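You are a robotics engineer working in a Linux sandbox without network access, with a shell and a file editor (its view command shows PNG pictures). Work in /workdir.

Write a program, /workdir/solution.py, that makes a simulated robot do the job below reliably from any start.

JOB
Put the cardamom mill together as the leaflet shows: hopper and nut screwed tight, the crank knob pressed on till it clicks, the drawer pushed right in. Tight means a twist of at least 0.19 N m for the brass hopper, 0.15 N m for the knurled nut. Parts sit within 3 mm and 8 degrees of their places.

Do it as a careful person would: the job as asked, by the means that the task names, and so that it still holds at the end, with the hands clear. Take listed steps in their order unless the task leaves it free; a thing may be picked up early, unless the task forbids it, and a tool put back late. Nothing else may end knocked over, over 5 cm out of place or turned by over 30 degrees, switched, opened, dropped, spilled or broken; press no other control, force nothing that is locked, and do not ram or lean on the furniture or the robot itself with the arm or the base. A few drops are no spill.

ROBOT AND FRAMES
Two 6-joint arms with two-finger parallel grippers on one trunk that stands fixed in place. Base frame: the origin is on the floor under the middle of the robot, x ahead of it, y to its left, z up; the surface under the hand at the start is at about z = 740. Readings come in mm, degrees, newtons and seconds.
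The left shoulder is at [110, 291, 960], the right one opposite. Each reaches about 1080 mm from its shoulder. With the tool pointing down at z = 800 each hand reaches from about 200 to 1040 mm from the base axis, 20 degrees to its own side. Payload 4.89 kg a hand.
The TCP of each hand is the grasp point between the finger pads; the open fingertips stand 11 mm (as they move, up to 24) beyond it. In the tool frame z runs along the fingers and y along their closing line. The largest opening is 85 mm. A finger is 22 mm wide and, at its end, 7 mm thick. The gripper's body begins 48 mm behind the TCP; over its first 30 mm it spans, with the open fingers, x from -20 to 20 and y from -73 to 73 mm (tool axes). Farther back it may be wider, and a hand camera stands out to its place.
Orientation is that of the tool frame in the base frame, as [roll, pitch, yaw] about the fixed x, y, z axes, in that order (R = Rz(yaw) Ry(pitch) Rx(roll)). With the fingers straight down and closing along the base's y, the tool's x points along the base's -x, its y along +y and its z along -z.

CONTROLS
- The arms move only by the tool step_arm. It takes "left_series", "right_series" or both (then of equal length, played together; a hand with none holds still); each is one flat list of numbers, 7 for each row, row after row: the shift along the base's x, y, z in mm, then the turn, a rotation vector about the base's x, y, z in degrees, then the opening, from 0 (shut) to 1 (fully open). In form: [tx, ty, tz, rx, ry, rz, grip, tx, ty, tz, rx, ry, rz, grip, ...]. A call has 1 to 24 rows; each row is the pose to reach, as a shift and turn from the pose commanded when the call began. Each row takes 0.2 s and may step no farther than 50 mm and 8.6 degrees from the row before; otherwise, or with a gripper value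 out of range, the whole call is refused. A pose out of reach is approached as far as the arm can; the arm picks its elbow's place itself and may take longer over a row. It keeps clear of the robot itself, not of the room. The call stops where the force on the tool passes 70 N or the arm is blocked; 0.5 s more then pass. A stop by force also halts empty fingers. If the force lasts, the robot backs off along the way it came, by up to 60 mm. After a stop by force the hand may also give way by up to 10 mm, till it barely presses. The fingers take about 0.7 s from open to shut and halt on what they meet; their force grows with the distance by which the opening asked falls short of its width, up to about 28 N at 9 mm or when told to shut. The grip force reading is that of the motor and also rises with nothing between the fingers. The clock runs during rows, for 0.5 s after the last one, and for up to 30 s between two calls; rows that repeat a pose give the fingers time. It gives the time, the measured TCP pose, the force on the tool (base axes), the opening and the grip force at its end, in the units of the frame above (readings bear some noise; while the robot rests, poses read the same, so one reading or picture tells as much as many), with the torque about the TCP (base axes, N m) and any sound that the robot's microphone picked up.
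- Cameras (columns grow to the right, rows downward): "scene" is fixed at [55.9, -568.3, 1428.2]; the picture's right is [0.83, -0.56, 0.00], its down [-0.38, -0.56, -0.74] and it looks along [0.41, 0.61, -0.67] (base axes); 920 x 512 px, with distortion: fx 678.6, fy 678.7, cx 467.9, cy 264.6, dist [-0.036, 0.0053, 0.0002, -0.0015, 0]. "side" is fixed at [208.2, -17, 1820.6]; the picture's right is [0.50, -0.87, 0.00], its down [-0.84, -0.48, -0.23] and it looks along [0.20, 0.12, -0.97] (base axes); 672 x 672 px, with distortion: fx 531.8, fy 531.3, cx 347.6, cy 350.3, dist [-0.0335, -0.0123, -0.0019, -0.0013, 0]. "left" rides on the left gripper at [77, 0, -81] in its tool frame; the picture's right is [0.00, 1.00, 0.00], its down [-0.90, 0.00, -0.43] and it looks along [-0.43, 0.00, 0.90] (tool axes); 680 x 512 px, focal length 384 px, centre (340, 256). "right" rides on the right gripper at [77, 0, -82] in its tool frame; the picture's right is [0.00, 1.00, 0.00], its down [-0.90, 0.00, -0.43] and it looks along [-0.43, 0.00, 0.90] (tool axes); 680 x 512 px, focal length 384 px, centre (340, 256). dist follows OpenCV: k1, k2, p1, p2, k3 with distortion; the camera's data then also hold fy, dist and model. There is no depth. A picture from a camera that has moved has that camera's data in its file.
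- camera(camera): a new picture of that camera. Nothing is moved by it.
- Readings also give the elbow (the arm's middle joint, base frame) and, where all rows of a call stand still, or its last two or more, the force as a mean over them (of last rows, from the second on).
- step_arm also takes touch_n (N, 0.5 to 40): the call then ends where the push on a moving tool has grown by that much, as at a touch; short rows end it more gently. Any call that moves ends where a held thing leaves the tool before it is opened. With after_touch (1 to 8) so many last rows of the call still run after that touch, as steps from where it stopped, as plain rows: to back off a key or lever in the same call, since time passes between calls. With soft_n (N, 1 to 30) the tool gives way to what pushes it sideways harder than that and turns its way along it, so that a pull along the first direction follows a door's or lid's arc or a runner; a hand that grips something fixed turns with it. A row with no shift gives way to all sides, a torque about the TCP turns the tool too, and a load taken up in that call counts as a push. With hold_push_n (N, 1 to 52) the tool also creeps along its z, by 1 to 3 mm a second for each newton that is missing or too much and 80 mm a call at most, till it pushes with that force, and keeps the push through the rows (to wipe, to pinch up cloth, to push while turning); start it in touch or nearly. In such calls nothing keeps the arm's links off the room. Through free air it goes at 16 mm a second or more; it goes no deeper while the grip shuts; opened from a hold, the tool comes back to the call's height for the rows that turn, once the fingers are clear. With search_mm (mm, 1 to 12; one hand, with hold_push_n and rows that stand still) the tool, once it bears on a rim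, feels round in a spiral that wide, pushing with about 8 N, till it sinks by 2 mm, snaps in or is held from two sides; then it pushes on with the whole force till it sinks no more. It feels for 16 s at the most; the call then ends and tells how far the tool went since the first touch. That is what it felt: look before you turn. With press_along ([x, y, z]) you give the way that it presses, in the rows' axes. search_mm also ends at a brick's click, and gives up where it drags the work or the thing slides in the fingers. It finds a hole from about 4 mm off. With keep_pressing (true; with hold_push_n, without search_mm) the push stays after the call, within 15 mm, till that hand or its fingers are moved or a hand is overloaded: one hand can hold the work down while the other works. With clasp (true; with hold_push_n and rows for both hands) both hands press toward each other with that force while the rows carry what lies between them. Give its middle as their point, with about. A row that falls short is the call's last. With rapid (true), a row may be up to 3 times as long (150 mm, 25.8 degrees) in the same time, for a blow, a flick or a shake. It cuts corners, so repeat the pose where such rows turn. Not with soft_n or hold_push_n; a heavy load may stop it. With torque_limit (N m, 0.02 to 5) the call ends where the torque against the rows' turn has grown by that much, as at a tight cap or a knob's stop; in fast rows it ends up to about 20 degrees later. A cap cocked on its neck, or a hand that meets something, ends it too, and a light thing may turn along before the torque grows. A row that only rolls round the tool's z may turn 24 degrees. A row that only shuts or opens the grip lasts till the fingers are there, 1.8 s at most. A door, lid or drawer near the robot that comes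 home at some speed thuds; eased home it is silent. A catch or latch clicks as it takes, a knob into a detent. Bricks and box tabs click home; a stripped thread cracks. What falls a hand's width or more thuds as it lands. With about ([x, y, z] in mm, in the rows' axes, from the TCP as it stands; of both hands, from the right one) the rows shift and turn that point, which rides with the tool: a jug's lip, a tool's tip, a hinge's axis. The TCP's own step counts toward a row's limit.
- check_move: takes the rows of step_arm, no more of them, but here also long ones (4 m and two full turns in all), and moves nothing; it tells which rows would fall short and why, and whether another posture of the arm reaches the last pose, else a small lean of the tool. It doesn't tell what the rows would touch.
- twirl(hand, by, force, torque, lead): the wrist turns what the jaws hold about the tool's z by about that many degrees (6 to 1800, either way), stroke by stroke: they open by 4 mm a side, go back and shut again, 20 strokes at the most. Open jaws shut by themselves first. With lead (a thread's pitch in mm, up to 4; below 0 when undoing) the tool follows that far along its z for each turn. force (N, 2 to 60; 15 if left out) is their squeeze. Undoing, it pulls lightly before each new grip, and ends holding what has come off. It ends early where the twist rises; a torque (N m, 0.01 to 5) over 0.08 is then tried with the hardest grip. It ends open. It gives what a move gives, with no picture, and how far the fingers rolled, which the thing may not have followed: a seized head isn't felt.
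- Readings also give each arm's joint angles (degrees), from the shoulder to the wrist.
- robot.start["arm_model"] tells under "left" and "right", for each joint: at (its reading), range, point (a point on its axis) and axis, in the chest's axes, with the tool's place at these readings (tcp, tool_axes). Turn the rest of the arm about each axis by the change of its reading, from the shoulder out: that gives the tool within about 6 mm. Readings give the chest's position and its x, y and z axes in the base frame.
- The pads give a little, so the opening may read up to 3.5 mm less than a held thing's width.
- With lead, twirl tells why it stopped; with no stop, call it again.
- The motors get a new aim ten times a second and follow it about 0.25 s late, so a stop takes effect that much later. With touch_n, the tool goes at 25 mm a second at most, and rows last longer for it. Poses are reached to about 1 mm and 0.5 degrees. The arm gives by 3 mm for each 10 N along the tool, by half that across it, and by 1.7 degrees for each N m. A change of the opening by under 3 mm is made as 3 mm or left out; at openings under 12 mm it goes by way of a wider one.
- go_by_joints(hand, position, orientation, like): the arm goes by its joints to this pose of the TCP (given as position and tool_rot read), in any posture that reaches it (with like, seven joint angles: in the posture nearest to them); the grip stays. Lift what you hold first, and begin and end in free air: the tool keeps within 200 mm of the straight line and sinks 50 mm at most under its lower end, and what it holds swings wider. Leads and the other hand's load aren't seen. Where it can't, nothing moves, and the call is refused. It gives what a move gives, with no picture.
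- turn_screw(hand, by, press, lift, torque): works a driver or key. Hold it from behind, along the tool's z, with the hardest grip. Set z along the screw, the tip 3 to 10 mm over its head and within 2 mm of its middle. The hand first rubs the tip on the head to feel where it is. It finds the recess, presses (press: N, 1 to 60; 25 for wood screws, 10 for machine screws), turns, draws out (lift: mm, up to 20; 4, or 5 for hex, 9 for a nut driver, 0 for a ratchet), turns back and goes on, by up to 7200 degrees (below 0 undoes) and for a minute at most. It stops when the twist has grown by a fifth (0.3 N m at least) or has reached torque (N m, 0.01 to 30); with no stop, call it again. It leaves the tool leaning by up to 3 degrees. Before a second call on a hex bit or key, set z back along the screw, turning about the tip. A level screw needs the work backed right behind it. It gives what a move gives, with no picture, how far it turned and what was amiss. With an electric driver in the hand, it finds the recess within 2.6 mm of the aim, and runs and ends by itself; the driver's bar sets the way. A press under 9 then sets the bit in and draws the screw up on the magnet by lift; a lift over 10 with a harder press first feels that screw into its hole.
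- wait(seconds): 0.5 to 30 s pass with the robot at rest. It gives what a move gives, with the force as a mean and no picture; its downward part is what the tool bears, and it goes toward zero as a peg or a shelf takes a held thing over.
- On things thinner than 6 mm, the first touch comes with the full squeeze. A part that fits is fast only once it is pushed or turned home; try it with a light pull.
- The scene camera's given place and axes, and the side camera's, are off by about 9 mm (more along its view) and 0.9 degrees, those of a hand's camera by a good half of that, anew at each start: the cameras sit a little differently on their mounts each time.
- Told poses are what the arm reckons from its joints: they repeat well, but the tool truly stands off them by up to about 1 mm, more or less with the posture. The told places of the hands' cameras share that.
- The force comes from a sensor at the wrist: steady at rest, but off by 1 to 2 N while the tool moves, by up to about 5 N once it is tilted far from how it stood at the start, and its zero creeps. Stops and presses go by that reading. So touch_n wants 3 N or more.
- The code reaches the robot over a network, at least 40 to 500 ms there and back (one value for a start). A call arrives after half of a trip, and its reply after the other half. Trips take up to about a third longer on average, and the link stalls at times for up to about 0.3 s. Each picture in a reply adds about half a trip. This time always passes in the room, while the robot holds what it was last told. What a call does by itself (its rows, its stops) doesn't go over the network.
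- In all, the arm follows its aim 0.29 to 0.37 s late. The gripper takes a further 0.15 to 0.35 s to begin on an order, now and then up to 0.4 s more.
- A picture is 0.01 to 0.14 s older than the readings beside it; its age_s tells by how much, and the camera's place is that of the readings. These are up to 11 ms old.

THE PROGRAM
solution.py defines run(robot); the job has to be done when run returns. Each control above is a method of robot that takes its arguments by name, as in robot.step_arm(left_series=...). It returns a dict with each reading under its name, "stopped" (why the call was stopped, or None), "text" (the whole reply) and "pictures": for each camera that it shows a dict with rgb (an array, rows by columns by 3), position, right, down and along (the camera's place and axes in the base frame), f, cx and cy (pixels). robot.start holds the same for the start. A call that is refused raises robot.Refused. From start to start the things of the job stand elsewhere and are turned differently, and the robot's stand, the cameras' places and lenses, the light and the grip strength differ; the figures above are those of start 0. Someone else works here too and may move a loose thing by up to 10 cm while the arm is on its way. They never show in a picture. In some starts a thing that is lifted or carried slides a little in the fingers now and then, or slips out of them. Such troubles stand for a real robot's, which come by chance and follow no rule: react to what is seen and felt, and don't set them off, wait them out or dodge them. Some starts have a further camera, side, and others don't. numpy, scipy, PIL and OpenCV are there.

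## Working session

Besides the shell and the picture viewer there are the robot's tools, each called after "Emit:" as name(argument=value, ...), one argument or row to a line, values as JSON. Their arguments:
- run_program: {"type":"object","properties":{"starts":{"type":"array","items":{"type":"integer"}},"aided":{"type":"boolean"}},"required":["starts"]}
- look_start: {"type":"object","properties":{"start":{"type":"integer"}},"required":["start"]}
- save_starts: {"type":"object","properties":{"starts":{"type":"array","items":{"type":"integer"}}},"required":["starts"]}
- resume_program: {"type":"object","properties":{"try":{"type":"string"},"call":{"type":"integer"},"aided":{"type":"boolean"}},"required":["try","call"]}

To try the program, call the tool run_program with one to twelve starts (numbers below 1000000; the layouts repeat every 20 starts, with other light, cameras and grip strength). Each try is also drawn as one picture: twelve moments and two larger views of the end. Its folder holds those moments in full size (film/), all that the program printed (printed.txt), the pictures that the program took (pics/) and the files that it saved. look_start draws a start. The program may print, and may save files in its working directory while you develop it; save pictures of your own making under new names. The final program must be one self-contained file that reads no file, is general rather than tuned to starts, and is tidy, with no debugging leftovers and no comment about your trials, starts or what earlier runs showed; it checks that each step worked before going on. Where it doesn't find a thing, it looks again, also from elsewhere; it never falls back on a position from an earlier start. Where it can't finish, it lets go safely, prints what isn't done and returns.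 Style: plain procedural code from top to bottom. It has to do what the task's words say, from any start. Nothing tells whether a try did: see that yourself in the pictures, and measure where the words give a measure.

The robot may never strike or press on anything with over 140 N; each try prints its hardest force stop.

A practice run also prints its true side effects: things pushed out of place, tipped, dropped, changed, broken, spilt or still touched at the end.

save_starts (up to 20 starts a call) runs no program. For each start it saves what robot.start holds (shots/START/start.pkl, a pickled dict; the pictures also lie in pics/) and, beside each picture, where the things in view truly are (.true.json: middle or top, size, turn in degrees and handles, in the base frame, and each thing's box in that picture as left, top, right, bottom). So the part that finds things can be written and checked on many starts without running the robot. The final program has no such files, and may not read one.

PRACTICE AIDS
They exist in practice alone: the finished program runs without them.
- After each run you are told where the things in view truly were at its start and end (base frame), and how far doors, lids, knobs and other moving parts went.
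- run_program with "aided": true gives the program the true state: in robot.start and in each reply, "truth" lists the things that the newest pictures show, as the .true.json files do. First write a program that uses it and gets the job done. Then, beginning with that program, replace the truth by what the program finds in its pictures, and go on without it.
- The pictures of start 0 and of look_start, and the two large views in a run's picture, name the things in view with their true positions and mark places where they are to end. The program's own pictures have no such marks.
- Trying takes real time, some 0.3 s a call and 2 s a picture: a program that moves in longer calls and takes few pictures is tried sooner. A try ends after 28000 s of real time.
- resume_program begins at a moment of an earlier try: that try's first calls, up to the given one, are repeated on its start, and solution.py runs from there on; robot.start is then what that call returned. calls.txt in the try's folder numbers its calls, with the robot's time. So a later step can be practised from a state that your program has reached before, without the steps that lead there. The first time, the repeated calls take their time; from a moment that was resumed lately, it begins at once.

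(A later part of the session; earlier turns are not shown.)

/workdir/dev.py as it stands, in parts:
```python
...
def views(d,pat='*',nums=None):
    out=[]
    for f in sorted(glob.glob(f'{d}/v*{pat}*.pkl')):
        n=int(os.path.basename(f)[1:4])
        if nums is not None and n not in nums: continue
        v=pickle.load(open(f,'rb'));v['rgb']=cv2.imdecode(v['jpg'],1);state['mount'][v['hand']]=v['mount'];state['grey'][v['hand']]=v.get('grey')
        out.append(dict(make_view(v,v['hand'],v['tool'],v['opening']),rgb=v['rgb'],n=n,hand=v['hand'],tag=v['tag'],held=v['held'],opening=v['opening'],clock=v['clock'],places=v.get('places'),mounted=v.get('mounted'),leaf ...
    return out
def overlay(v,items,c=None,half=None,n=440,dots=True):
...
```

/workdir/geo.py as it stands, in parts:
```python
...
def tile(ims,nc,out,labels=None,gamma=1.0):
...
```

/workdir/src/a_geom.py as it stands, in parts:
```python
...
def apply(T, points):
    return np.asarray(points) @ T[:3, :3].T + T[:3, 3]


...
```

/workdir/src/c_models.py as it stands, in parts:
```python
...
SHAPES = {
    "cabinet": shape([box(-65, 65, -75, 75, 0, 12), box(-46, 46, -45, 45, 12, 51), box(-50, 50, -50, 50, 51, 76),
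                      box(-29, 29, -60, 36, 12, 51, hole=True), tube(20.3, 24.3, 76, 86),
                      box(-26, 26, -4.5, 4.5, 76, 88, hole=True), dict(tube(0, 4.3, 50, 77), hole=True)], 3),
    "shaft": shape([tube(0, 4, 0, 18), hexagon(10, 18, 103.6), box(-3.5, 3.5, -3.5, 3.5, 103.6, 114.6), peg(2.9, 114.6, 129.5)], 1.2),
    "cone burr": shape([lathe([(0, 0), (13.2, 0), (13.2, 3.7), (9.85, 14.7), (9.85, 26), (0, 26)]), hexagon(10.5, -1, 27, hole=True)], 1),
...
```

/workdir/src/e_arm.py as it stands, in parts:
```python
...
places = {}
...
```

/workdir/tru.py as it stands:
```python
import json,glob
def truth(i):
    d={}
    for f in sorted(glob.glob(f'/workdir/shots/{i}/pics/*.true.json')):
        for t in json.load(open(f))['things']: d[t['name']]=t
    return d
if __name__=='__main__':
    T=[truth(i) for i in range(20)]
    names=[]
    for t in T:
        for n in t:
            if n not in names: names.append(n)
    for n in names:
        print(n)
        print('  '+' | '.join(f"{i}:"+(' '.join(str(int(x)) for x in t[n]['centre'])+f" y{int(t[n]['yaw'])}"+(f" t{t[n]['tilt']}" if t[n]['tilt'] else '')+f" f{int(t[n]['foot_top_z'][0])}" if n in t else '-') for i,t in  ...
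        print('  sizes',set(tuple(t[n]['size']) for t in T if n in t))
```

```bash
cd /workdir && python3 sumlog.py runs/027_start20 runs/027_start22 runs/027_start23 | cut -c1-330
```

```text
##### runs/027_start20 [1091 v101 c298] ins

  <survey 0> 
  56 v12 cabinet: 
  98 v14 shaft: c.73 L c.59 h.59/.59 z56.3 far0.4(.64) 
  137 v20 cone: c.58 R c.58 h.57/.59 z102.1 far0.8(.53) 
  188 v26 ring: c.68 L c.74 h.55/.57 z105.6 far-0.1(.63) 
  238 v32 hopper: c.70 L c.62 h.47/.46 z82.8 
   !!! 341 v38 hopper the cabinet isn't where it was 
  <survey 346> {step_arm stopped in row 2 (left hand): the torque grew by the amount asked; the commanded pose is now the measured one []} far0.1(.69) 
  433 v52 bearing: c.65 L c.69 h.58/.59 z128.1 far0.0(.67) 
  474 v58 lid: c.77 L c.75 h.74/.73 z142.9 far0.6(.78) 
  515 v64 crank: c.59 R c.71 h.78/.79 z161.4 far0.4(.57) 
  558 v70 washer: c.71 R c.65 h.63/.64 z174.6 far1.2(.60) 
  594 v76 nut: c.56 R c.62 h.60/.61 z181.5 far0.3(.58) 
  819 v83 knob: c.69 R c.68 h.71/.76 z166.4 {step_arm None ['heard: snap']} far4.8(.68) 
   !!! 886 v89 knob the knob isn't home yet far2.8(.70) 
  908 v91 crank: off-169.9 off-0.4 
  935 v93 drawer: {check right hand would fall short: row 6, 7, 8, 9 (row 6: the arm would meet the other arm; short by 18.0 mm and 0.0 degrees; no c} 
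   !!! 954 v94 drawer the right arm can't get there 
  964 v94 drawer: c.56 R c.66 h.66/.66 {slide [ -0.   -79.05  14.61] F [1.7 0.1 1.1]} {slide [  0.46 -90.3   14.45] F [2.3 0.2 2.7]} {slide [ -0.81 -93.64  14.44] F [1.9 0.1 3. ]} {slide [  0.53 -89.2   14.34] F [2.3 0.1 2.7]} {slide [ -0.51 -92.91  14.14] F [ 2.5 -0.1  2.7]} {slide [  1.65 -86.42  14.15] F [2.4 0.4 3.7]} {slide
##### runs/027_start22 [1059 v102 c287] ins

  <survey 0> 
  56 v12 cabinet: 
  105 v14 shaft: c.65 R c.60 h.68/.68 z55.9 far0.4(.58) 
  147 v20 cone: c.67 R(stage) c.72 
  186 v23 cone: c.64 R c.68 h.53/.53 z158.8 z158.8 z158.9 z101.4 far0.8(.66) 
  244 v29 ring: c.76 L c.71 h.63/.64 z107.0 far1.3(.72) 
  292 v35 hopper: c.71 L c.61 h.51/.51 z82.6 far0.5(.64) 
  394 v41 bearing: c.71 L c.70 h.62/.62 z129.3 far1.3(.63) 
  440 v47 lid: c.82 L c.80 h.75/.76 z143.3 far1.3(.81) 
  484 v53 crank: c.13 
   !!! 496 v55 crank the crank isn't where it was 
  <survey 500> 
  549 v67 crank: c.78 R c.76 h.77/.79 z161.0 far1.6(.72) 
  601 v73 washer: c.74 R c.73 h.73/.75 z174.8 far0.4(.77) 
  639 v79 nut: c.67 R c.71 h.69/.69 z182.2 far1.3(.65) 
  859 v86 knob: c.82 R c.78 h.78/.81 z180.9 z181.4 z183.0 z166.8 {step_arm None ['heard: snap']} far1.0(.66) 
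  932 v92 crank: off-82.1 off3.6 off-2.5 
  975 v96 drawer: c.64 L c.69 h.75/.76 {slide [ -0.4  -78.68  14.69] F [-0.8 -0.6 -0.1]} {slide [  1.88 -86.54  14.32] F [-0.6 -0.1  2. ]} {slide [ -0.77 -92.35  13.58] F [-1.6  0.4  2.6]} {slide [ -0.29 -52.12  14.69] F [-1.7 -0.5  0. ]} {pushed [  0.17 -75.37  25.42] [-0.4  0.2  0.3]} far1.4(.67)
##### runs/027_start23 [1368 v155 c350] TRO

  <survey 0> 
  57 v12 cabinet: {shift cabinet by [ 0. 40.  0.] yaw -12.0 tilt [0. 0.]} 
  124 v14 cabinet: 
   !!! 143 v16 cabinet the cabinet isn't where it was 
  <survey 148> 
  197 v28 cabinet: 
  228 v30 shaft: c.54 R c.52 h.71/.72 z56.2 far-0.4(.56) 
  275 v36 cone: c.52 R c.56 h.50/.54 z101.2 far-0.2(.57) 
  325 v42 ring: c.72 L c.66 h.50/.50 z106.5 far1.3(.66) 
  375 v48 hopper: c.66 L c.60 h.50/.50 z83.3 far1.2(.62) 
  480 v54 bearing: c.71 L c.71 h.64/.65 z129.0 far1.7(.60) 
  525 v60 lid: c.73 L c.78 {step_arm stopped in row 9 (left hand): the held thing left the tool; the commanded pose is now the measured one ['heard: thud']} 
   !!! 549 v63 lid the lid slipped out 
  <survey 553> 
  606 v75 lid: c.68 L c.72 h.68/.69 z143.0 far1.7(.82) 
  655 v81 crank: c.65 R(stage) c.69 
  694 v84 crank: c.62 R c.75 h.79/.81 z160.8 far-0.5(.65) 
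  734 v90 washer: c.69 R c.66 h.72/.72 z172.3 far0.5(.62) 
  773 v96 nut: c.58 R c.58 h.66/.66 z182.0 far-0.2(.62) 
  998 v103 knob: c.68 R c.73 h.79/.79 
   !!! 1028 v107 knob the cabinet isn't where it was 
  <survey 1048> 
  1102 v119 knob: c.27 
   !!! 1120 v121 knob the knob isn't where it was 
  <survey 1126> 
  1176 v133 knob: c.79 R c.82 h.84/.85 
   !!! 1218 v137 knob the cabinet isn't where it was 
  <survey 1235> 
  1287 v149 knob: c.75 R c.70 h.77/.81 z165.3 {step_arm None ['heard: snap']} far5.1(.65) 
   !!! 1368 v155 knob the knob isn't home yet
```

```bash
cd /workdir && grep -n -i "cabinet" runs/027_start23/log.txt | cut -c1-170 | head -70
```

```text
6:[57 v12 c17] flips cabinet [0.88 1.24]
7:[57 v12 c17] search cabinet [677.33 -22.14 740.91] yaw 67.0 tilt [0.03 0.17] 0.56 [0.27 0.07 0.06 0.02 0.02] [ 0.32 -0.17 -0.48]
21:[57 v12 c17] == cabinet cpu 34
22:[108 v14 c22] cabinet [677.51 -21.28 739.84] yaw 67.1 tilt [-0. -0.] 0.63 moved [ 0.86  0.17 -0.16]
23:[108 v14 c22] flips cabinet [1.14 0.82]
24:[108 v14 c22] cabinet [677.51 -21.29 739.81] yaw 67.1 tilt [0. 0.]
25:[108 v14 c22] shift cabinet by [ 0. 40.  0.] yaw -12.0 tilt [0. 0.]
26:[124 v14 c28] == cabinet cpu 36
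27:[143 v16 c33] cabinet [641.24  -5.99 739.81] yaw 55.2 tilt [0. 0.] 0.09 moved [ 0.11 -0.63 -0.01]
28:[143 v16 c33] TROUBLE cabinet the cabinet isn't where it was
32:[197 v28 c49] still cabinet 0.11 2.3
44:[197 v28 c49] flips cabinet [1.4  0.87]
45:[197 v28 c49] search cabinet [714.73  38.86 741.08] yaw 66.9 tilt [-0.05  0.07] 0.57 [0.28 0.12 0.08 0.05 0.  ] [ 0.35 -0.2  -0.58]
46:[197 v28 c49] == cabinet cpu 43
47:[228 v30 c55] cabinet [715.61  38.96 740.26] yaw 66.9 tilt [-0.01  0.  ] 0.61 moved [ 0.44 -0.77  0.26]
48:[228 v30 c55] flips cabinet [1.33 0.83]
49:[228 v30 c55] cabinet [715.56  39.   740.36] yaw 66.9 tilt [-0.01  0.  ]
57:[261 v34 c65] cabinet [715.13  39.31 740.23] yaw 66.8 tilt [-0.01  0.  ] 0.69 moved [ 0.11  0.52 -0.13]
60:[275 v36 c71] cabinet [714.76  39.26 740.02] yaw 66.9 tilt [-0.01 -0.  ] 0.67 moved [-0.18  0.32 -0.21]
71:[303 v40 c79] cabinet [714.93  39.7  739.9 ] yaw 66.9 tilt [-0.01 -0.  ] 0.67 moved [ 0.47  0.02 -0.12]
76:[325 v42 c86] cabinet [714.93  39.82 739.51] yaw 66.8 tilt [-0.02 -0.01] 0.62 moved [ 0.1   0.05 -0.39]
85:[354 v46 c95] cabinet [715.12  39.44 739.61] yaw 66.8 tilt [-0.02 -0.01] 0.71 moved [-0.27 -0.33  0.1 ]
90:[375 v48 c102] cabinet [715.08  39.22 739.77] yaw 66.9 tilt [-0.01 -0.01] 0.64 moved [-0.22 -0.05  0.16]
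99:[400 v52 c110] cabinet [715.35  38.88 739.8 ] yaw 66.8 tilt [-0.01 -0.01] 0.74 moved [-0.21 -0.39  0.03]
107:[480 v54 c119] cabinet [716.35  38.22 739.8 ] yaw 63.7 tilt [-0.01 -0.  ] 0.30 moved [-0.22 -1.17  0.  ]
116:[505 v58 c127] cabinet [716.09  36.09 739.83] yaw 60.6 tilt [-0.01 -0.  ] 0.70 moved [-2.02 -0.71  0.03]
121:[525 v60 c134] cabinet [715.9   36.24 739.92] yaw 60.5 tilt [-0.01 -0.  ] 0.72 moved [0.04 0.24 0.09]
139:[606 v75 c159] still cabinet 0.55 0.4
148:[638 v79 c167] cabinet [715.92  36.24 739.97] yaw 60.6 tilt [-0.01 -0.  ] 0.74 moved [ 0.01 -0.02  0.05]
153:[655 v81 c173] cabinet [715.87  36.15 740.02] yaw 60.6 tilt [-0.01 -0.  ] 0.74 moved [-0.1   0.    0.05]
167:[719 v88 c194] cabinet [715.77  36.85 739.92] yaw 60.6 tilt [-0.01 -0.  ] 0.74 moved [ 0.56  0.43 -0.1 ]
172:[734 v90 c200] cabinet [715.63  36.9  739.76] yaw 60.5 tilt [-0.01 -0.  ] 0.67 moved [-0.02  0.15 -0.15]
182:[759 v94 c208] cabinet [715.88  37.24 739.68] yaw 60.7 tilt [-0.01 -0.  ] 0.69 moved [ 0.41 -0.05 -0.08]
186:[773 v96 c214] cabinet [715.71  36.94 739.56] yaw 60.6 tilt [-0.02 -0.  ] 0.65 moved [-0.34  0.   -0.12]
195:[798 v100 c222] cabinet [715.57  36.65 739.52] yaw 60.4 tilt [-0.01 -0.01] 0.67 moved [-0.32 -0.02 -0.04]
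205:[998 v103 c241] cabinet [715.81  37.   739.49] yaw 60.6 tilt [-0.01 -0.01] 0.73 moved [ 0.42 -0.03 -0.03]
214:[1028 v107 c250] cabinet [715.81  37.   739.49] yaw 60.6 tilt [-0.01 -0.01] 0.00 moved [0. 0. 0.]
215:[1028 v107 c250] TROUBLE knob the cabinet isn't where it was
220:[1102 v119 c273] still cabinet 0.22 0.4
222:[1102 v119 c273] flips cabinet [1.23 0.7 ]
223:[1102 v119 c273] search cabinet [715.29  36.25 741.37] yaw 60.7 tilt [-0.06  0.04] 0.47 [ 0.18  0.05  0.    0.   -0.02] [ 0.35 -0.24 -0.69]
231:[1176 v133 c292] still cabinet 0.54 0.4
240:[1218 v137 c302] cabinet [715.29  36.25 740.  ] yaw 60.7 tilt [0. 0.] 0.00 moved [0. 0. 0.]
241:[1218 v137 c302] TROUBLE knob the cabinet isn't where it was
246:[1287 v149 c323] still cabinet 0.21 0.3
248:[1287 v149 c323] flips cabinet [0.71 1.21]
249:[1287 v149 c323] search cabinet [716.16  36.88 742.3 ] yaw 60.6 tilt [-0.18 -0.12] 0.45 [0.16 0.04 0.03 0.02 0.01] [ 0.34 -0.24 -0.67]
257:[1326 v153 c332] cabinet [715.97  36.61 739.95] yaw 60.5 tilt [-0.  0.] 0.74 moved [-0.33  0.04 -0.05]
264:[1368 v155 c350] cabinet [715.72  36.2  740.04] yaw 60.5 tilt [0. 0.] 0.63 moved [-0.47  0.02  0.09]
```

```bash
cd /workdir && sed -n '/v83 c[0-9]*\] == knob pick/,$p' runs/027_start20/log.txt | cut -c1-200; grep -A12 "hopper tighten" runs/027_start20/log.txt | cut -c1-220 | head -40
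```

```text
[819 v83 c194] == knob pick cpu 64
[828 v85 c196] close knob [ 440.09 -167.05  748.98] yaw 7.2 tilt [ 0.18 -0.32] 0.69 unlike 0.2
[828 v85 c196] route knob right True pick [ 440.22 -167.28  789.94    0.32    0.18   12.73] place [501.87 158.67 939.08   0.    -0.    99.8 ] 0.0
[835 v86 c198] close knob [ 440.2  -167.09  749.23] yaw -3.5 tilt [-0.21 -0.04] 0.68 unlike 0.5
[840 v86 c200] gripped knob 27.6 off [-0.59 -0.29 -0.  ] F [0.6 0.6 1.7]
[842 v86 c201] == knob put cpu 68
[848 v87 c202] held knob | [-0.32 -0.18 -0.39] [-0.03  0.47  0.03] 0.71 | [-0.   -0.23 -1.02] [ 0.02 -0.07  0.08] 0.76
[848 v87 c202] cabinet [482.65  91.78 739.12] yaw -98.0 tilt [ 0.04 -0.02] 0.72 moved [-0.49  0.16 -0.04]
[848 v87 c202] crank [ -1.59  -0.61 160.13] yaw 169.5 tilt [-1.41 -0.47] heading 71.5 0.59
[854 v87 c204] peck knob [0. 0. 0.] z 166.4 goal 168.2 F [1.  0.1 1.9]
[856 v87 c205] == knob press cpu 69
[878 v87 c214]    call step_arm None ['heard: snap']
[878 v87 c214] pressed [ 1.4  0.6 12.3] heard: snap
[879 v87 c215] == knob inspect cpu 69
[886 v89 c218] cabinet [482.08  91.15 739.03] yaw -98.0 tilt [ 0.05 -0.02] 0.70 moved [ 0.7  -0.48 -0.09]
[886 v89 c218] crank [ -1.73   0.26 159.95] yaw 169.2 tilt [-4.81  0.1 ] heading 71.3 0.67
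[886 v89 c218] inspect knob [-71.51  11.84 164.62] yaw 167.7 tilt [-1.58  0.95] far 4.8 score 0.68
[886 v89 c218] TROUBLE knob the knob isn't home yet
[890 v89 c219] == knob press cpu 70
[900 v89 c223] pressed [ 0.5 -0.3  1.5] heard: snap
[901 v89 c224] == knob inspect cpu 70
[908 v91 c227] cabinet [481.85  91.12 738.95] yaw -98.0 tilt [ 0.05 -0.02] 0.67 moved [ 0.06 -0.22 -0.08]
[908 v91 c227] crank [ -1.48   0.89 159.16] yaw 169.9 tilt [-2.5 -0.1] heading 72.0 0.69
[908 v91 c227] inspect knob [-71.74  12.07 164.69] yaw 169.5 tilt [-1.51  1.15] far 2.8 score 0.70
[908 v91 c227] == crank turn cpu 71
[908 v91 c227] crank off by -169.9
[935 v93 c237] cabinet [481.88  91.91 738.93] yaw -98.0 tilt [ 0.05 -0.01] 0.69 moved [-0.79 -0.08 -0.03]
[935 v93 c237] crank [  0.7   -0.12 160.09] yaw 0.4 tilt [-0.18 -3.74] heading -97.6 0.68
[935 v93 c237] crank off by -0.4
[935 v93 c237] == drawer pick cpu 72
[954 v94 c241] check right hand would fall short: row 6, 7, 8, 9 (row 6: the arm would meet the other arm; short by 18.0 mm and 0.0 degrees; no clear posture reaches the last pose from here; it does w
[954 v94 c241] TROUBLE drawer the right arm can't get there
[964 v94 c243] == drawer pick cpu 73
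[976 v96 c246] flips drawer [0.89 0.69 0.69 0.51]
[976 v96 c246] close drawer [260.19 306.85 749.77] yaw 116.1 tilt [ 0.32 -0.31] 0.56 unlike 1.1
[976 v96 c246] route drawer right True pick [286.59 319.51 780.16  -4.08   9.3  145.5 ] place [401.51 103.18 783.47  -1.38  -9.85 -55.28] 0.0
[981 v97 c248] close drawer [259.95 306.92 749.55] yaw 116.1 tilt [ 0.45 -0.25] 0.66 unlike 1.2
[987 v97 c250] gripped drawer 56.0 off [-0.6   0.33 -0.44] F [0.4 0.2 1.1]
[989 v97 c251] == drawer put cpu 73
[998 v98 c253] held drawer | [-0.3   0.43 -0.11] [-0.31  0.17  0.09] 0.66 | [-0.29  0.43 -0.13] [-0.3   0.18  0.1 ] 0.66
[998 v98 c253] cabinet [482.13  91.48 738.93] yaw -97.8 tilt [ 0.05 -0.01] 0.55 moved [0.39 0.31 0.  ]
[1003 v98 c255] slide [ -0.   -79.05  14.61] F [1.7 0.1 1.1]
[1008 v98 c258] slide [  0.46 -90.3   14.45] F [2.3 0.2 2.7]
[1012 v98 c261] slide [ -0.81 -93.64  14.44] F [1.9 0.1 3. ]
[1017 v98 c264] slide [  0.53 -89.2   14.34] F [2.3 0.1 2.7]
[1022 v98 c267] slide [ -0.51 -92.91  14.14] F [ 2.5 -0.1  2.7]
[1027 v98 c270] slide [  1.65 -86.42  14.15] F [2.4 0.4 3.7]
[1031 v98 c273] slide [ -1.03 -93.54  13.94] F [ 2.  -0.6  3. ]
[1037 v99 c276] held drawer | [-0.33 -0.02 -0.57] [ 0.17 -0.94 -0.04] 0.66 | [-0.27 -0.01 -0.64] [ 0.17 -0.89 -0.04] 0.66
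[1037 v99 c276] cabinet [482.72  91.32 738.93] yaw -98.0 tilt [ 0.05 -0.01] 0.56 moved [ 0.09  0.61 -0.  ]
[1043 v99 c278] slide [  0.38 -66.74  14.78] F [ 2.5 -0.7  3.9]
[1048 v99 c281] slide [  0.58 -93.64  14.6 ] F [ 1.9 -0.3  3.4]
[1052 v99 c284] slide [ -0.24 -93.79  14.15] F [1.6 0.4 0.9]
[1060 v99 c287] slide [ -0.04 -52.92  15.34] F [ 1.   0.3 -0.1]
[1061 v99 c288] == drawer push cpu 74
[1081 v99 c293] pushed [ -0.24 -75.6   25.26] [-0.4 -1.   0.2]
[1084 v99 c295] == drawer inspect cpu 74
[1091 v101 c298] cabinet [482.98  91.44 738.91] yaw -97.9 tilt [ 0.05 -0.01] 0.63 moved [-0.16  0.24 -0.02]
[1091 v101 c298] inspect drawer [-0.14 -6.2  12.94] yaw 0.6 tilt [-0.04  0.46] far 1.7 score 0.58
[278 v36 c77] == hopper tighten cpu 43
[333 v36 c79]    call twirl the twist at the wrist rose to the torque asked for []
[333 v36 c79] twirl [  0.52  -0.34 142.8 ] [ -0.46   0.2  -37.05] the twist at the wrist rose to the torque asked for ['fingers rolled: 516.0', 'strokes: 5', 'stopped: the twist at the wrist rose to the torque asked for'
[335 v36 c80] == hopper inspect cpu 43
[341 v38 c83] cabinet [483.08  92.4  739.  ] yaw -85.0 tilt [ 0.   -0.01] 0.16 moved [-0.37  0.54 -0.  ]
[341 v38 c83] TROUBLE hopper the cabinet isn't where it was
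[346 v38 c84] == survey cpu 44
[394 v50 c99] still draining board 0.49 0.1
[394 v50 c99] still bamboo board 0.62 0.3
[394 v50 c99] still cabinet 0.19 0.3
[394 v50 c99] still drawer 0.67 0.4
[394 v50 c99] still bearing ring 0.77 0.5
[394 v50 c99] still lid 0.72 0.4
--
[394 v50 c99] == hopper tighten cpu 49
[412 v50 c104]    call step_arm stopped in row 2 (left hand): the torque grew by the amount asked; the commanded pose is now the measured one []
[424 v50 c105]    call twirl the twist at the wrist rose to the torque asked for []
[424 v50 c105] twirl [ -0.1    0.15 143.7 ] [ 0.18 -0.26 39.88] the twist at the wrist rose to the torque asked for ['fingers rolled: 0.0', 'strokes: 2', 'stopped: the twist at the wrist rose to the torque asked for']
[426 v50 c106] == hopper inspect cpu 49
[433 v52 c109] cabinet [482.53  91.42 739.81] yaw -97.9 tilt [ 0.01 -0.  ] 0.65 moved [ 0.07  0.21 -0.19]
[433 v52 c109] inspect hopper [ 0.02 -0.4  76.07] yaw 83.4 tilt [-0.2  0. ] far 0.1 score 0.69
[433 v52 c109] == bearing ring pick cpu 50
[440 v54 c111] close bearing ring [438.02 274.87 749.32] yaw -94.6 tilt [ 0.38 -0.6 ] 0.65 unlike 1.3
[440 v54 c111] route bearing ring left True pick [438.2  274.58 776.43   0.6    0.38 -10.57] place [482.54  91.42 894.72   0.    -0.     7.44] 0.0
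[444 v55 c113] close bearing ring [438.15 274.97 749.02] yaw -94.6 tilt [-0.34 -0.48] 0.69 unlike 2.3
[450 v55 c115] gripped bearing ring 56.4 off [-0.77 -0.69  0.22] F [-0.2  0.   0.4]
[452 v55 c116] == bearing ring put cpu 51
```

```bash
cd /workdir && cat > show.py <<'E'
"""usage: show.py dir name nums... : overlay of places[name] (or held) in those views -> /tmp/o.png"""
import sys
from dev import *
d,name=sys.argv[1:3];nums=[int(x) for x in sys.argv[3:]]
ims=[]
for v in views(d,nums=nums):
    if name=='full': ims.append(v['rgb']);continue
    P=dict(v['places']);P.update({n:v['tool']@h for hand,(n,h) in v['held'].items() if hand==v['hand']})
    items=[(SHAPES[name],P[name])]
    ims+= [overlay(v,items,half=max(45,SHAPES[name]['reach']*1.2),dots=k) for k in (0,1)]
tile(ims,4 if name!='full' else 2,'/tmp/o.png')
E
python3 show.py runs/027_start22 full 100 101 102 99
```

```text
(no output)
```

View /tmp/o.png

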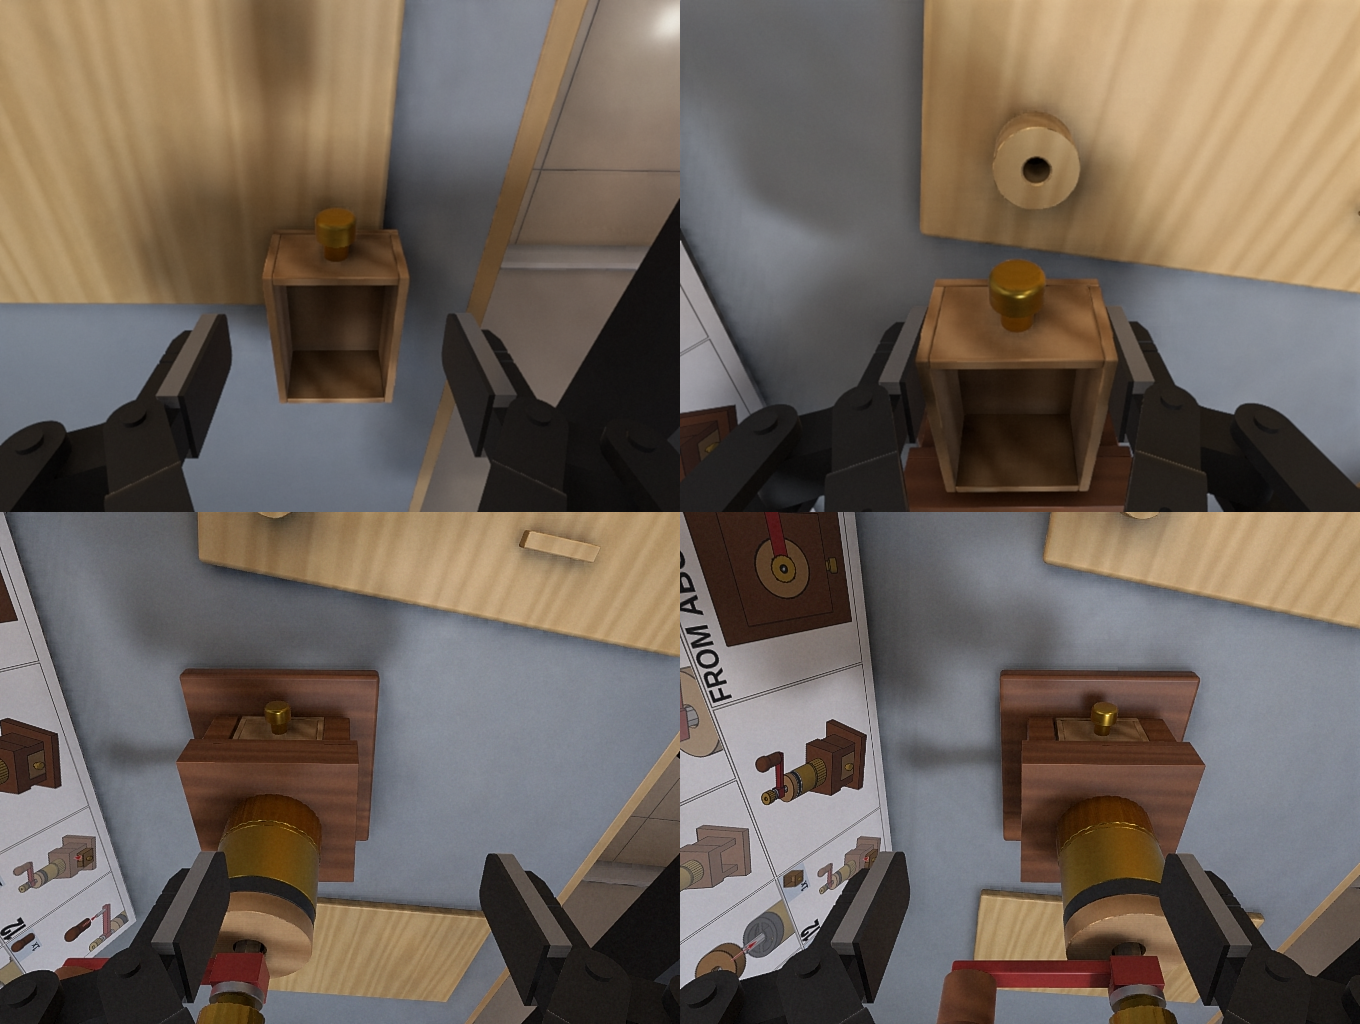

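```bash
cd /workdir && python3 - <<'E'
from dev import *
ims=[]
for d,n in (('runs/027_start22',[101,102]),('runs/027_start20',[100,101])):
  for v in views(d,nums=n):
    P=v['places'];C=P['cabinet']
    ims.append(overlay(v,[(SHAPES['cabinet'],C)],c=apply(C,[0,-45,22]),half=45,dots=0,n=600))
tile(ims,2,'/tmp/o.png')
E
cat shots/0/pics/000_scene.true.json | head -c 1800
```

```text
{"time_s": 0.0, "things": [{"name": "mill cabinet", "centre": [482.0, 92.0, 783.0], "size": [130.0, 150.0, 86.0], "yaw": -84.0, "tilt": 0, "foot_top_z": [740.0, 826.0], "box": [395, 181, 525, 293]}, {"name": "mill shaft", "centre": [515.0, -83.0, 815.0], "size": [10.0, 12.0, 130.0], "yaw": -90.0, "tilt": 0, "foot_top_z": [750.0, 879.0], "box": [547, 231, 561, 298]}, {"name": "cone burr", "centre": [578.0, -221.0, 753.0], "size": [27.0, 25.0, 26.0], "yaw": -50.0, "tilt": 0, "foot_top_z": [740.0, 766.0], "box": [643, 334, 665, 361]}, {"name": "ring burr", "centre": [544.0, 286.0, 761.0], "size": [48.0, 39.0, 22.0], "yaw": -132.0, "tilt": 0, "foot_top_z": [750.0, 772.0], "box": [415, 151, 438, 177]}, {"name": "bearing ring", "centre": [438.0, 275.0, 757.0], "size": [57.0, 57.0, 14.0], "yaw": -95.0, "tilt": 0, "foot_top_z": [750.0, 764.0], "box": [358, 176, 392, 202]}, {"name": "hopper lid", "centre": [304.0, 429.0, 755.0], "size": [57.0, 57.0, 10.0], "yaw": -54.0, "tilt": 0, "foot_top_z": [750.0, 760.0], "box": [245, 160, 281, 184]}, {"name": "crank arm", "centre": [368.0, -220.0, 760.0], "size": [88.0, 20.0, 24.0], "yaw": 47.0, "tilt": 12, "foot_top_z": [740.0, 780.0], "box": [512, 385, 535, 461]}, {"name": "thick washer", "centre": [365.0, -83.0, 760.0], "size": [22.0, 22.0, 4.0], "yaw": -90.0, "tilt": 0, "foot_top_z": [758.0, 762.0], "box": [450, 338, 467, 354]}, {"name": "mill drawer", "centre":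 [268.0, 311.0, 767.0], "size": [56.0, 98.0, 35.0], "yaw": 116.0, "tilt": 0, "foot_top_z": [750.0, 785.0], "box": [232, 185, 296, 241]}, {"name": "brass hopper", "centre": [508.0, 477.0, 769.0], "size": [58.0, 58.0, 58.0], "yaw": -60.0, "tilt": 0, "foot_top_z": [740.0, 798.0], "box": [339, 97, 374, 140]}, {"name": "knurled nut", "centre": [429.0, -100.0, 757.0], "size": [26.0, 2
```

View /tmp/o.png

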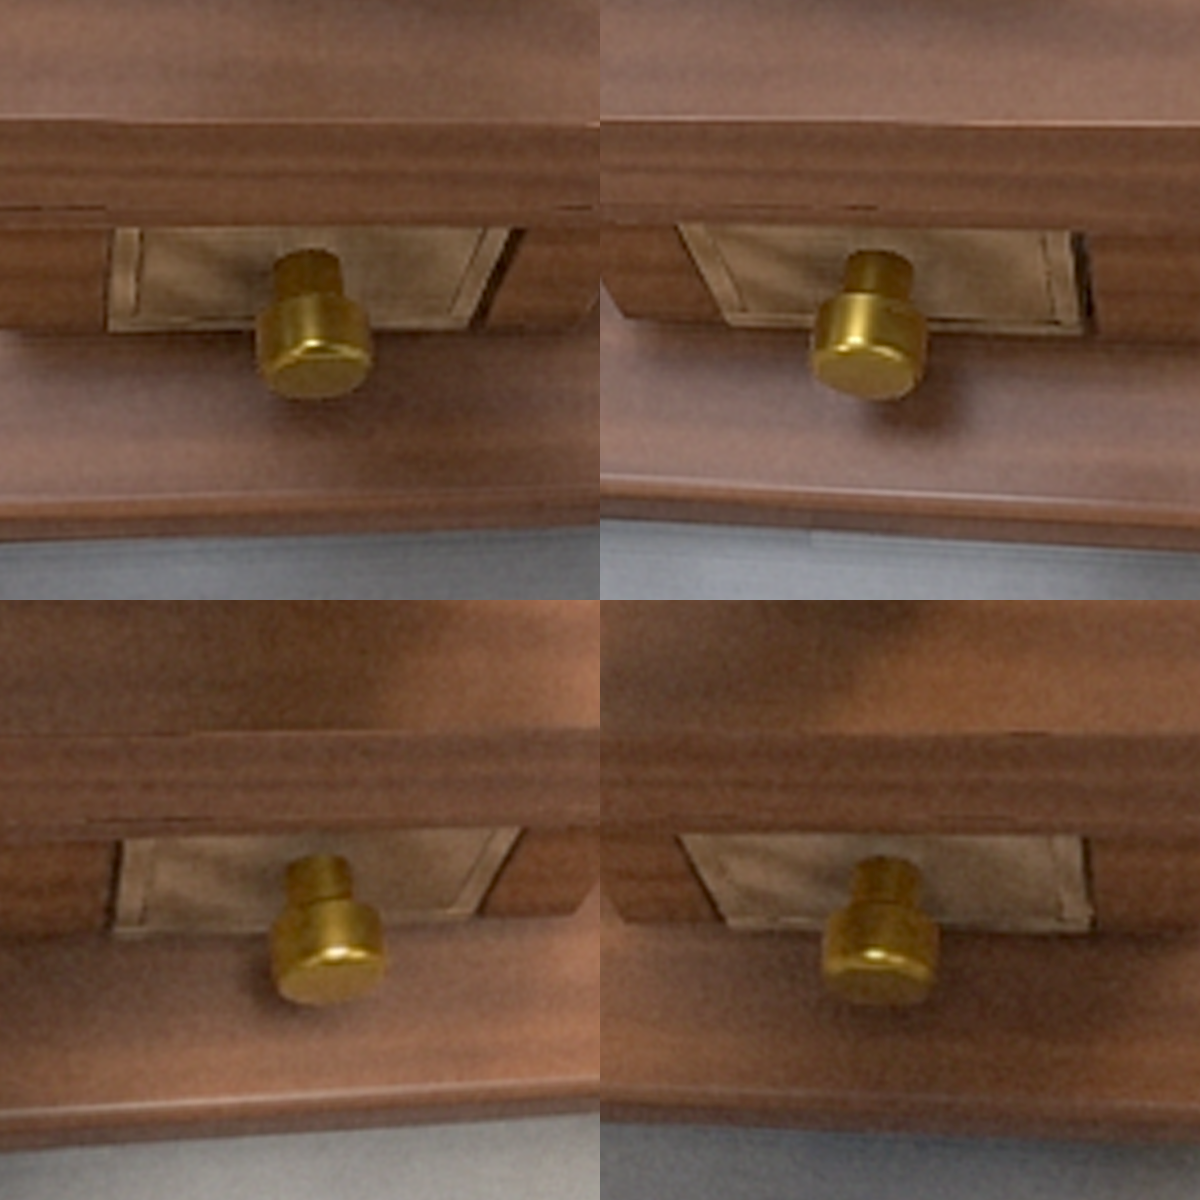

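```bash
cd /workdir && sed -n '206,236p;250,270p' runs/027_start23/log.txt | cut -c1-200; echo; sed -n '/== knob pick/,/== drawer pick/p' runs/027_start22/log.txt | cut -c1-190; python3 show.py runs/027_start23 full 106 107 120 121
```

```text
[998 v103 c241] inspect nut [  2.22   2.42 175.33] yaw -149.6 tilt [ 1.13 -0.85] far -0.2 score 0.62
[998 v103 c241] == knob pick cpu 83
[1007 v105 c243] close knob [ 643.25 -305.31  764.46] yaw 102.4 tilt [ -0.52 -52.04] 0.68 unlike 0.3
[1007 v105 c243] route knob right True pick [ 642.86 -344.36  764.23   54.73   -0.55  -51.93] place [706.19  96.87 939.59  34.83 -48.86   4.16] 0.0
[1012 v106 c245] close knob [ 643.29 -305.53  764.67] yaw 111.8 tilt [ -0.46 -51.82] 0.73 unlike 0.3
[1017 v106 c247] gripped knob 27.5 off [-0.27 -0.3  -0.45] F [ 0.4 -1.1  0.2]
[1019 v106 c248] == knob put cpu 83
[1028 v107 c250] held knob | [0.13 0.15 0.07] [-0.03 -0.03  0.75] 0.79 | [0.03 0.19 0.2 ] [ 0.03 -0.2   0.97] 0.79
[1028 v107 c250] cabinet [715.81  37.   739.49] yaw 60.6 tilt [-0.01 -0.01] 0.00 moved [0. 0. 0.]
[1028 v107 c250] TROUBLE knob the cabinet isn't where it was
[1048 v107 c256] == survey cpu 84
[1102 v119 c273] still draining board 0.55 0.1
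[1102 v119 c273] still bamboo board 0.55 0.5
[1102 v119 c273] still drawer 0.60 0.4
[1102 v119 c273] still cabinet 0.22 0.4
[1102 v119 c273] still knob 0.75 0.3
[1102 v119 c273] flips cabinet [1.23 0.7 ]
[1102 v119 c273] search cabinet [715.29  36.25 741.37] yaw 60.7 tilt [-0.06  0.04] 0.47 [ 0.18  0.05  0.    0.   -0.02] [ 0.35 -0.24 -0.69]
[1102 v119 c273] == knob pick cpu 89
[1120 v121 c276] close knob [ 640.51 -257.75  763.75] yaw -128.5 tilt [  6.33 -56.43] 0.27 unlike 0.1
[1120 v121 c276] TROUBLE knob the knob isn't where it was
[1126 v121 c277] == survey cpu 90
[1176 v133 c292] still draining board 0.55 0.1
[1176 v133 c292] still bamboo board 0.60 0.4
[1176 v133 c292] still drawer 0.61 0.3
[1176 v133 c292] still cabinet 0.54 0.4
[1176 v133 c292] search knob [ 640.26 -254.72  760.99] yaw -36.3 tilt [ -2.15 -56.79] 0.76 [0.3  0.3  0.3  0.16 0.05] [ 0.39 -0.27 -0.64]
[1176 v133 c292] == knob pick cpu 99
[1198 v135 c295] close knob [ 640.09 -254.72  760.29] yaw -35.8 tilt [ -1.94 -56.74] 0.79 unlike 0.2
[1198 v135 c295] route knob right True pick [ 638.88 -290.3   777.98   42.18   -1.44  -70.36] place [710.33  96.   942.19  29.99 -26.47  18.72] 0.0
[1203 v136 c297] close knob [ 640.1  -254.66  760.31] yaw -49.5 tilt [ -2.1  -56.81] 0.82 unlike 0.2
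[1287 v149 c323] == knob pick cpu 107
[1305 v151 c326] close knob [ 640.47 -254.13  749.51] yaw 17.8 tilt [0.24 0.21] 0.75 unlike 0.6
[1305 v151 c326] route knob right True pick [ 640.64 -253.98  790.47   -0.21    0.24   -6.82] place [719.68 106.13 945.48   0.    -0.    99.15] 0.0
[1313 v152 c328] close knob [ 640.46 -254.07  749.6 ] yaw 24.3 tilt [0.18 0.01] 0.70 unlike 0.6
[1318 v152 c330] gripped knob 27.5 off [ 0.01 -0.43 -0.34] F [-0.6 -1.3  0.8]
[1320 v152 c331] == knob put cpu 111
[1326 v153 c332] held knob | [-0.04 -0.4  -0.28] [0.01 0.12 0.06] 0.77 | [ 0.26 -0.43 -0.91] [ 0.02 -0.62 -0.29] 0.81
[1326 v153 c332] cabinet [715.97  36.61 739.95] yaw 60.5 tilt [-0.  0.] 0.74 moved [-0.33  0.04 -0.05]
[1326 v153 c332] crank [  2.36   1.43 160.6 ] yaw 25.6 tilt [2.7  2.06] heading 86.2 0.65
[1332 v153 c334] peck knob [0. 0. 0.] z 165.3 goal 166.2 F [-0.9  0.   1.3]
[1334 v153 c335] == knob press cpu 112
[1358 v153 c345]    call step_arm None ['heard: snap']
[1358 v153 c345] pressed [-0.6  2.5 15.4] heard: snap
[1360 v153 c346] == knob inspect cpu 112
[1368 v155 c350] cabinet [715.72  36.2  740.04] yaw 60.5 tilt [0. 0.] 0.63 moved [-0.47  0.02  0.09]
[1368 v155 c350] crank [  2.49   1.87 160.67] yaw 24.7 tilt [5.64 0.98] heading 85.2 0.62
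[1368 v155 c350] inspect knob [ 65.91  33.2  164.7 ] yaw 23.7 tilt [1.78 1.12] far 5.1 score 0.65
[1368 v155 c350] TROUBLE knob the knob isn't home yet

[859 v86 c209] == knob pick cpu 70
[868 v88 c211] close knob [ 469.98 -227.77  749.59] yaw -5.9 tilt [ 0.38 -0.01] 0.82 unlike 0.2
[868 v88 c211] route knob right True pick [ 470.25 -227.77  790.55    0.01    0.38   -9.39] place [538.07  94.12 946.91   0.    -0.   -91.65] 0.0
[875 v89 c213] close knob [ 469.95 -227.72  749.63] yaw -2.0 tilt [ 0.44 -0.09] 0.78 unlike 0.2
[881 v89 c215] gripped knob 27.6 off [-0.04  0.08 -0.22] F [-1.1  0.2  1.3]
[883 v89 c216] == knob put cpu 74
[887 v90 c217] held knob | [ 0.23 -0.19 -0.23] [ 0.39 -0.07 -0.02] 0.78 | [ 0.5  -0.23 -0.78] [ 0.48 -0.47  0.62] 0.81
[887 v90 c217] cabinet [534.74  23.5  738.71] yaw 6.7 tilt [0.01 0.01] 0.65 moved [ 0.16 -0.25 -0.05]
[887 v90 c217] crank [  0.22   0.29 159.61] yaw 82.2 tilt [0.24 1.91] heading 89.0 0.71
[892 v90 c219] peck knob [0. 0. 0.] z 180.9 goal 166.9 F [-0.1  0.5  0.5]
[895 v90 c221] peck knob [1. 0. 0.] z 181.4 goal 166.9 F [-0.2 -0.3  0.8]
[898 v90 c223] peck knob [-1.  0.  0.] z 183.0 goal 166.9 F [-0.9 -0.1  1.7]
[903 v90 c225] peck knob [0. 1. 0.] z 166.8 goal 166.9 F [-0.2  0.7  1.6]
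[905 v90 c226] == knob press cpu 75
[924 v90 c234]    call step_arm None ['heard: snap']
[924 v90 c234] pressed [ 0.1  2.8 12.8] heard: snap
[925 v90 c235] == knob inspect cpu 75
[932 v92 c238] cabinet [536.04  23.83 738.71] yaw 6.9 tilt [0.01 0.01] 0.67 moved [1.33 0.17 0.  ]
[932 v92 c238] crank [  0.02   1.27 159.86] yaw 82.1 tilt [2.67 0.92] heading 89.0 0.68
[932 v92 c238] inspect knob [  9.43  71.39 165.  ] yaw 83.5 tilt [0.63 1.57] far 1.0 score 0.66
[932 v92 c238] == crank turn cpu 76
[932 v92 c238] crank off by -82.1
[954 v94 c247] cabinet [535.79  23.6  738.77] yaw 6.8 tilt [0.01 0.01] 0.79 moved [-0.28 -0.2   0.06]
[954 v94 c247] crank [  0.79  -0.06 160.06] yaw -3.6 tilt [ 7.79 -4.17] heading 3.2 0.59
[954 v94 c247] crank off by 3.6
[975 v96 c256] cabinet [535.78  23.85 738.78] yaw 6.8 tilt [0.02 0.01] 0.75 moved [0.02 0.24 0.01]
[975 v96 c256] crank [  1.05   1.03 160.53] yaw 2.5 tilt [ 0.39 -3.21] heading 9.4 0.64
[975 v96 c256] crank off by -2.5
[975 v96 c256] == drawer pick cpu 78
```

View /tmp/o.png

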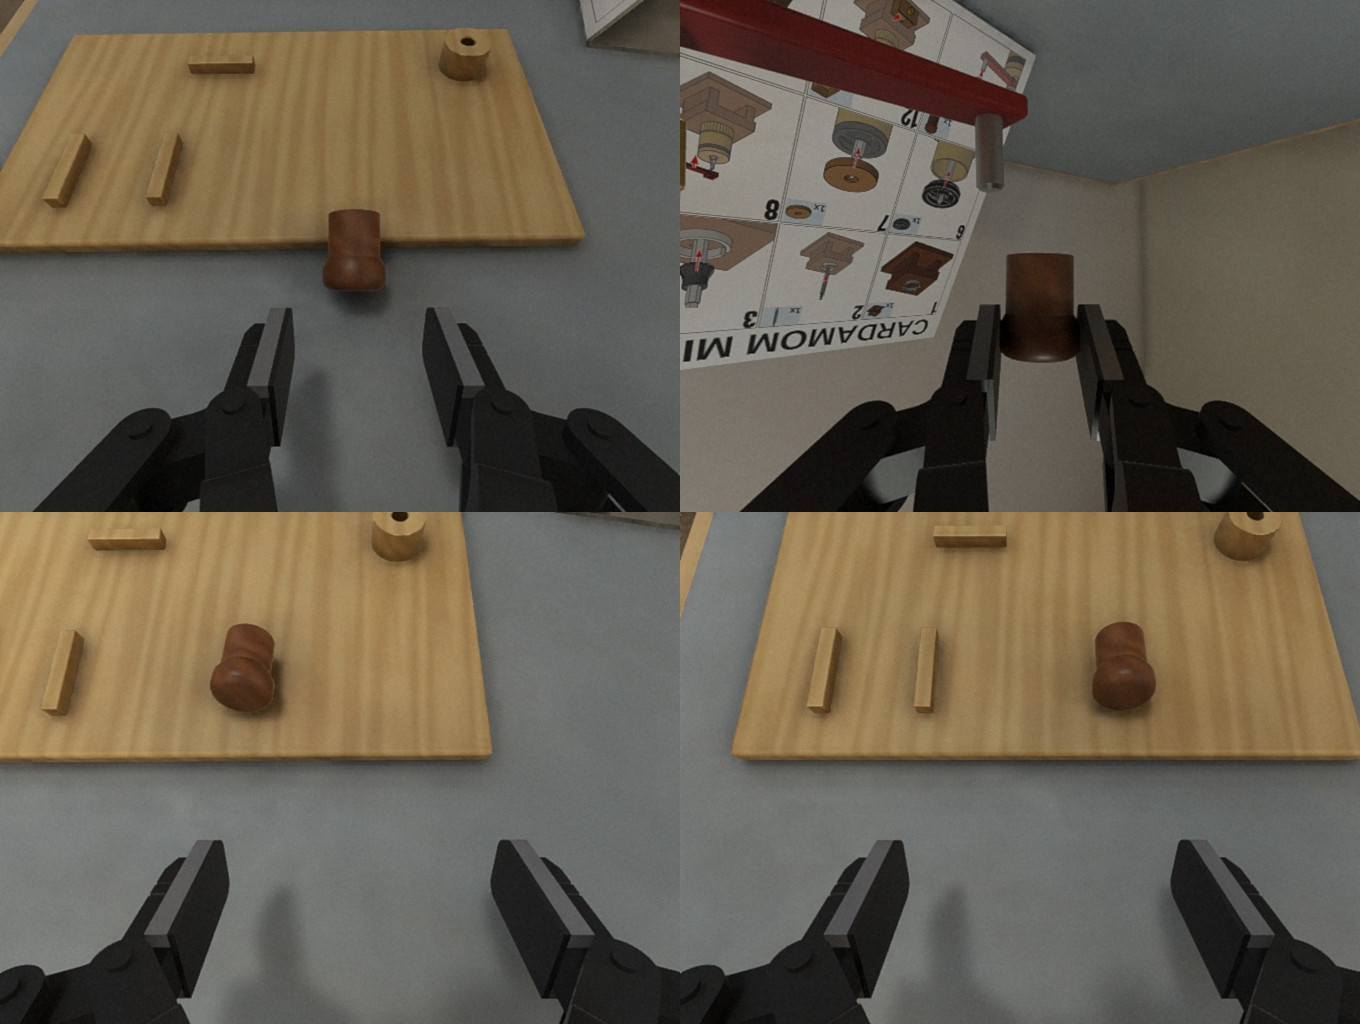

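```bash
cd /workdir && python3 - <<'E'
import cv2,glob,numpy as np
from geo import tile
ims=[]
for i in range(20):
    f=glob.glob(f'shots/{i}/pics/*side.png') or glob.glob(f'shots/{i}/pics/*scene.png')
    im=cv2.cvtColor(cv2.imread(f[0]),cv2.COLOR_BGR2RGB)
    ims.append(cv2.resize(im,(330,330),interpolation=cv2.INTER_AREA))
tile(ims,5,'/tmp/o.png')
E
```

```text
(no output)
```

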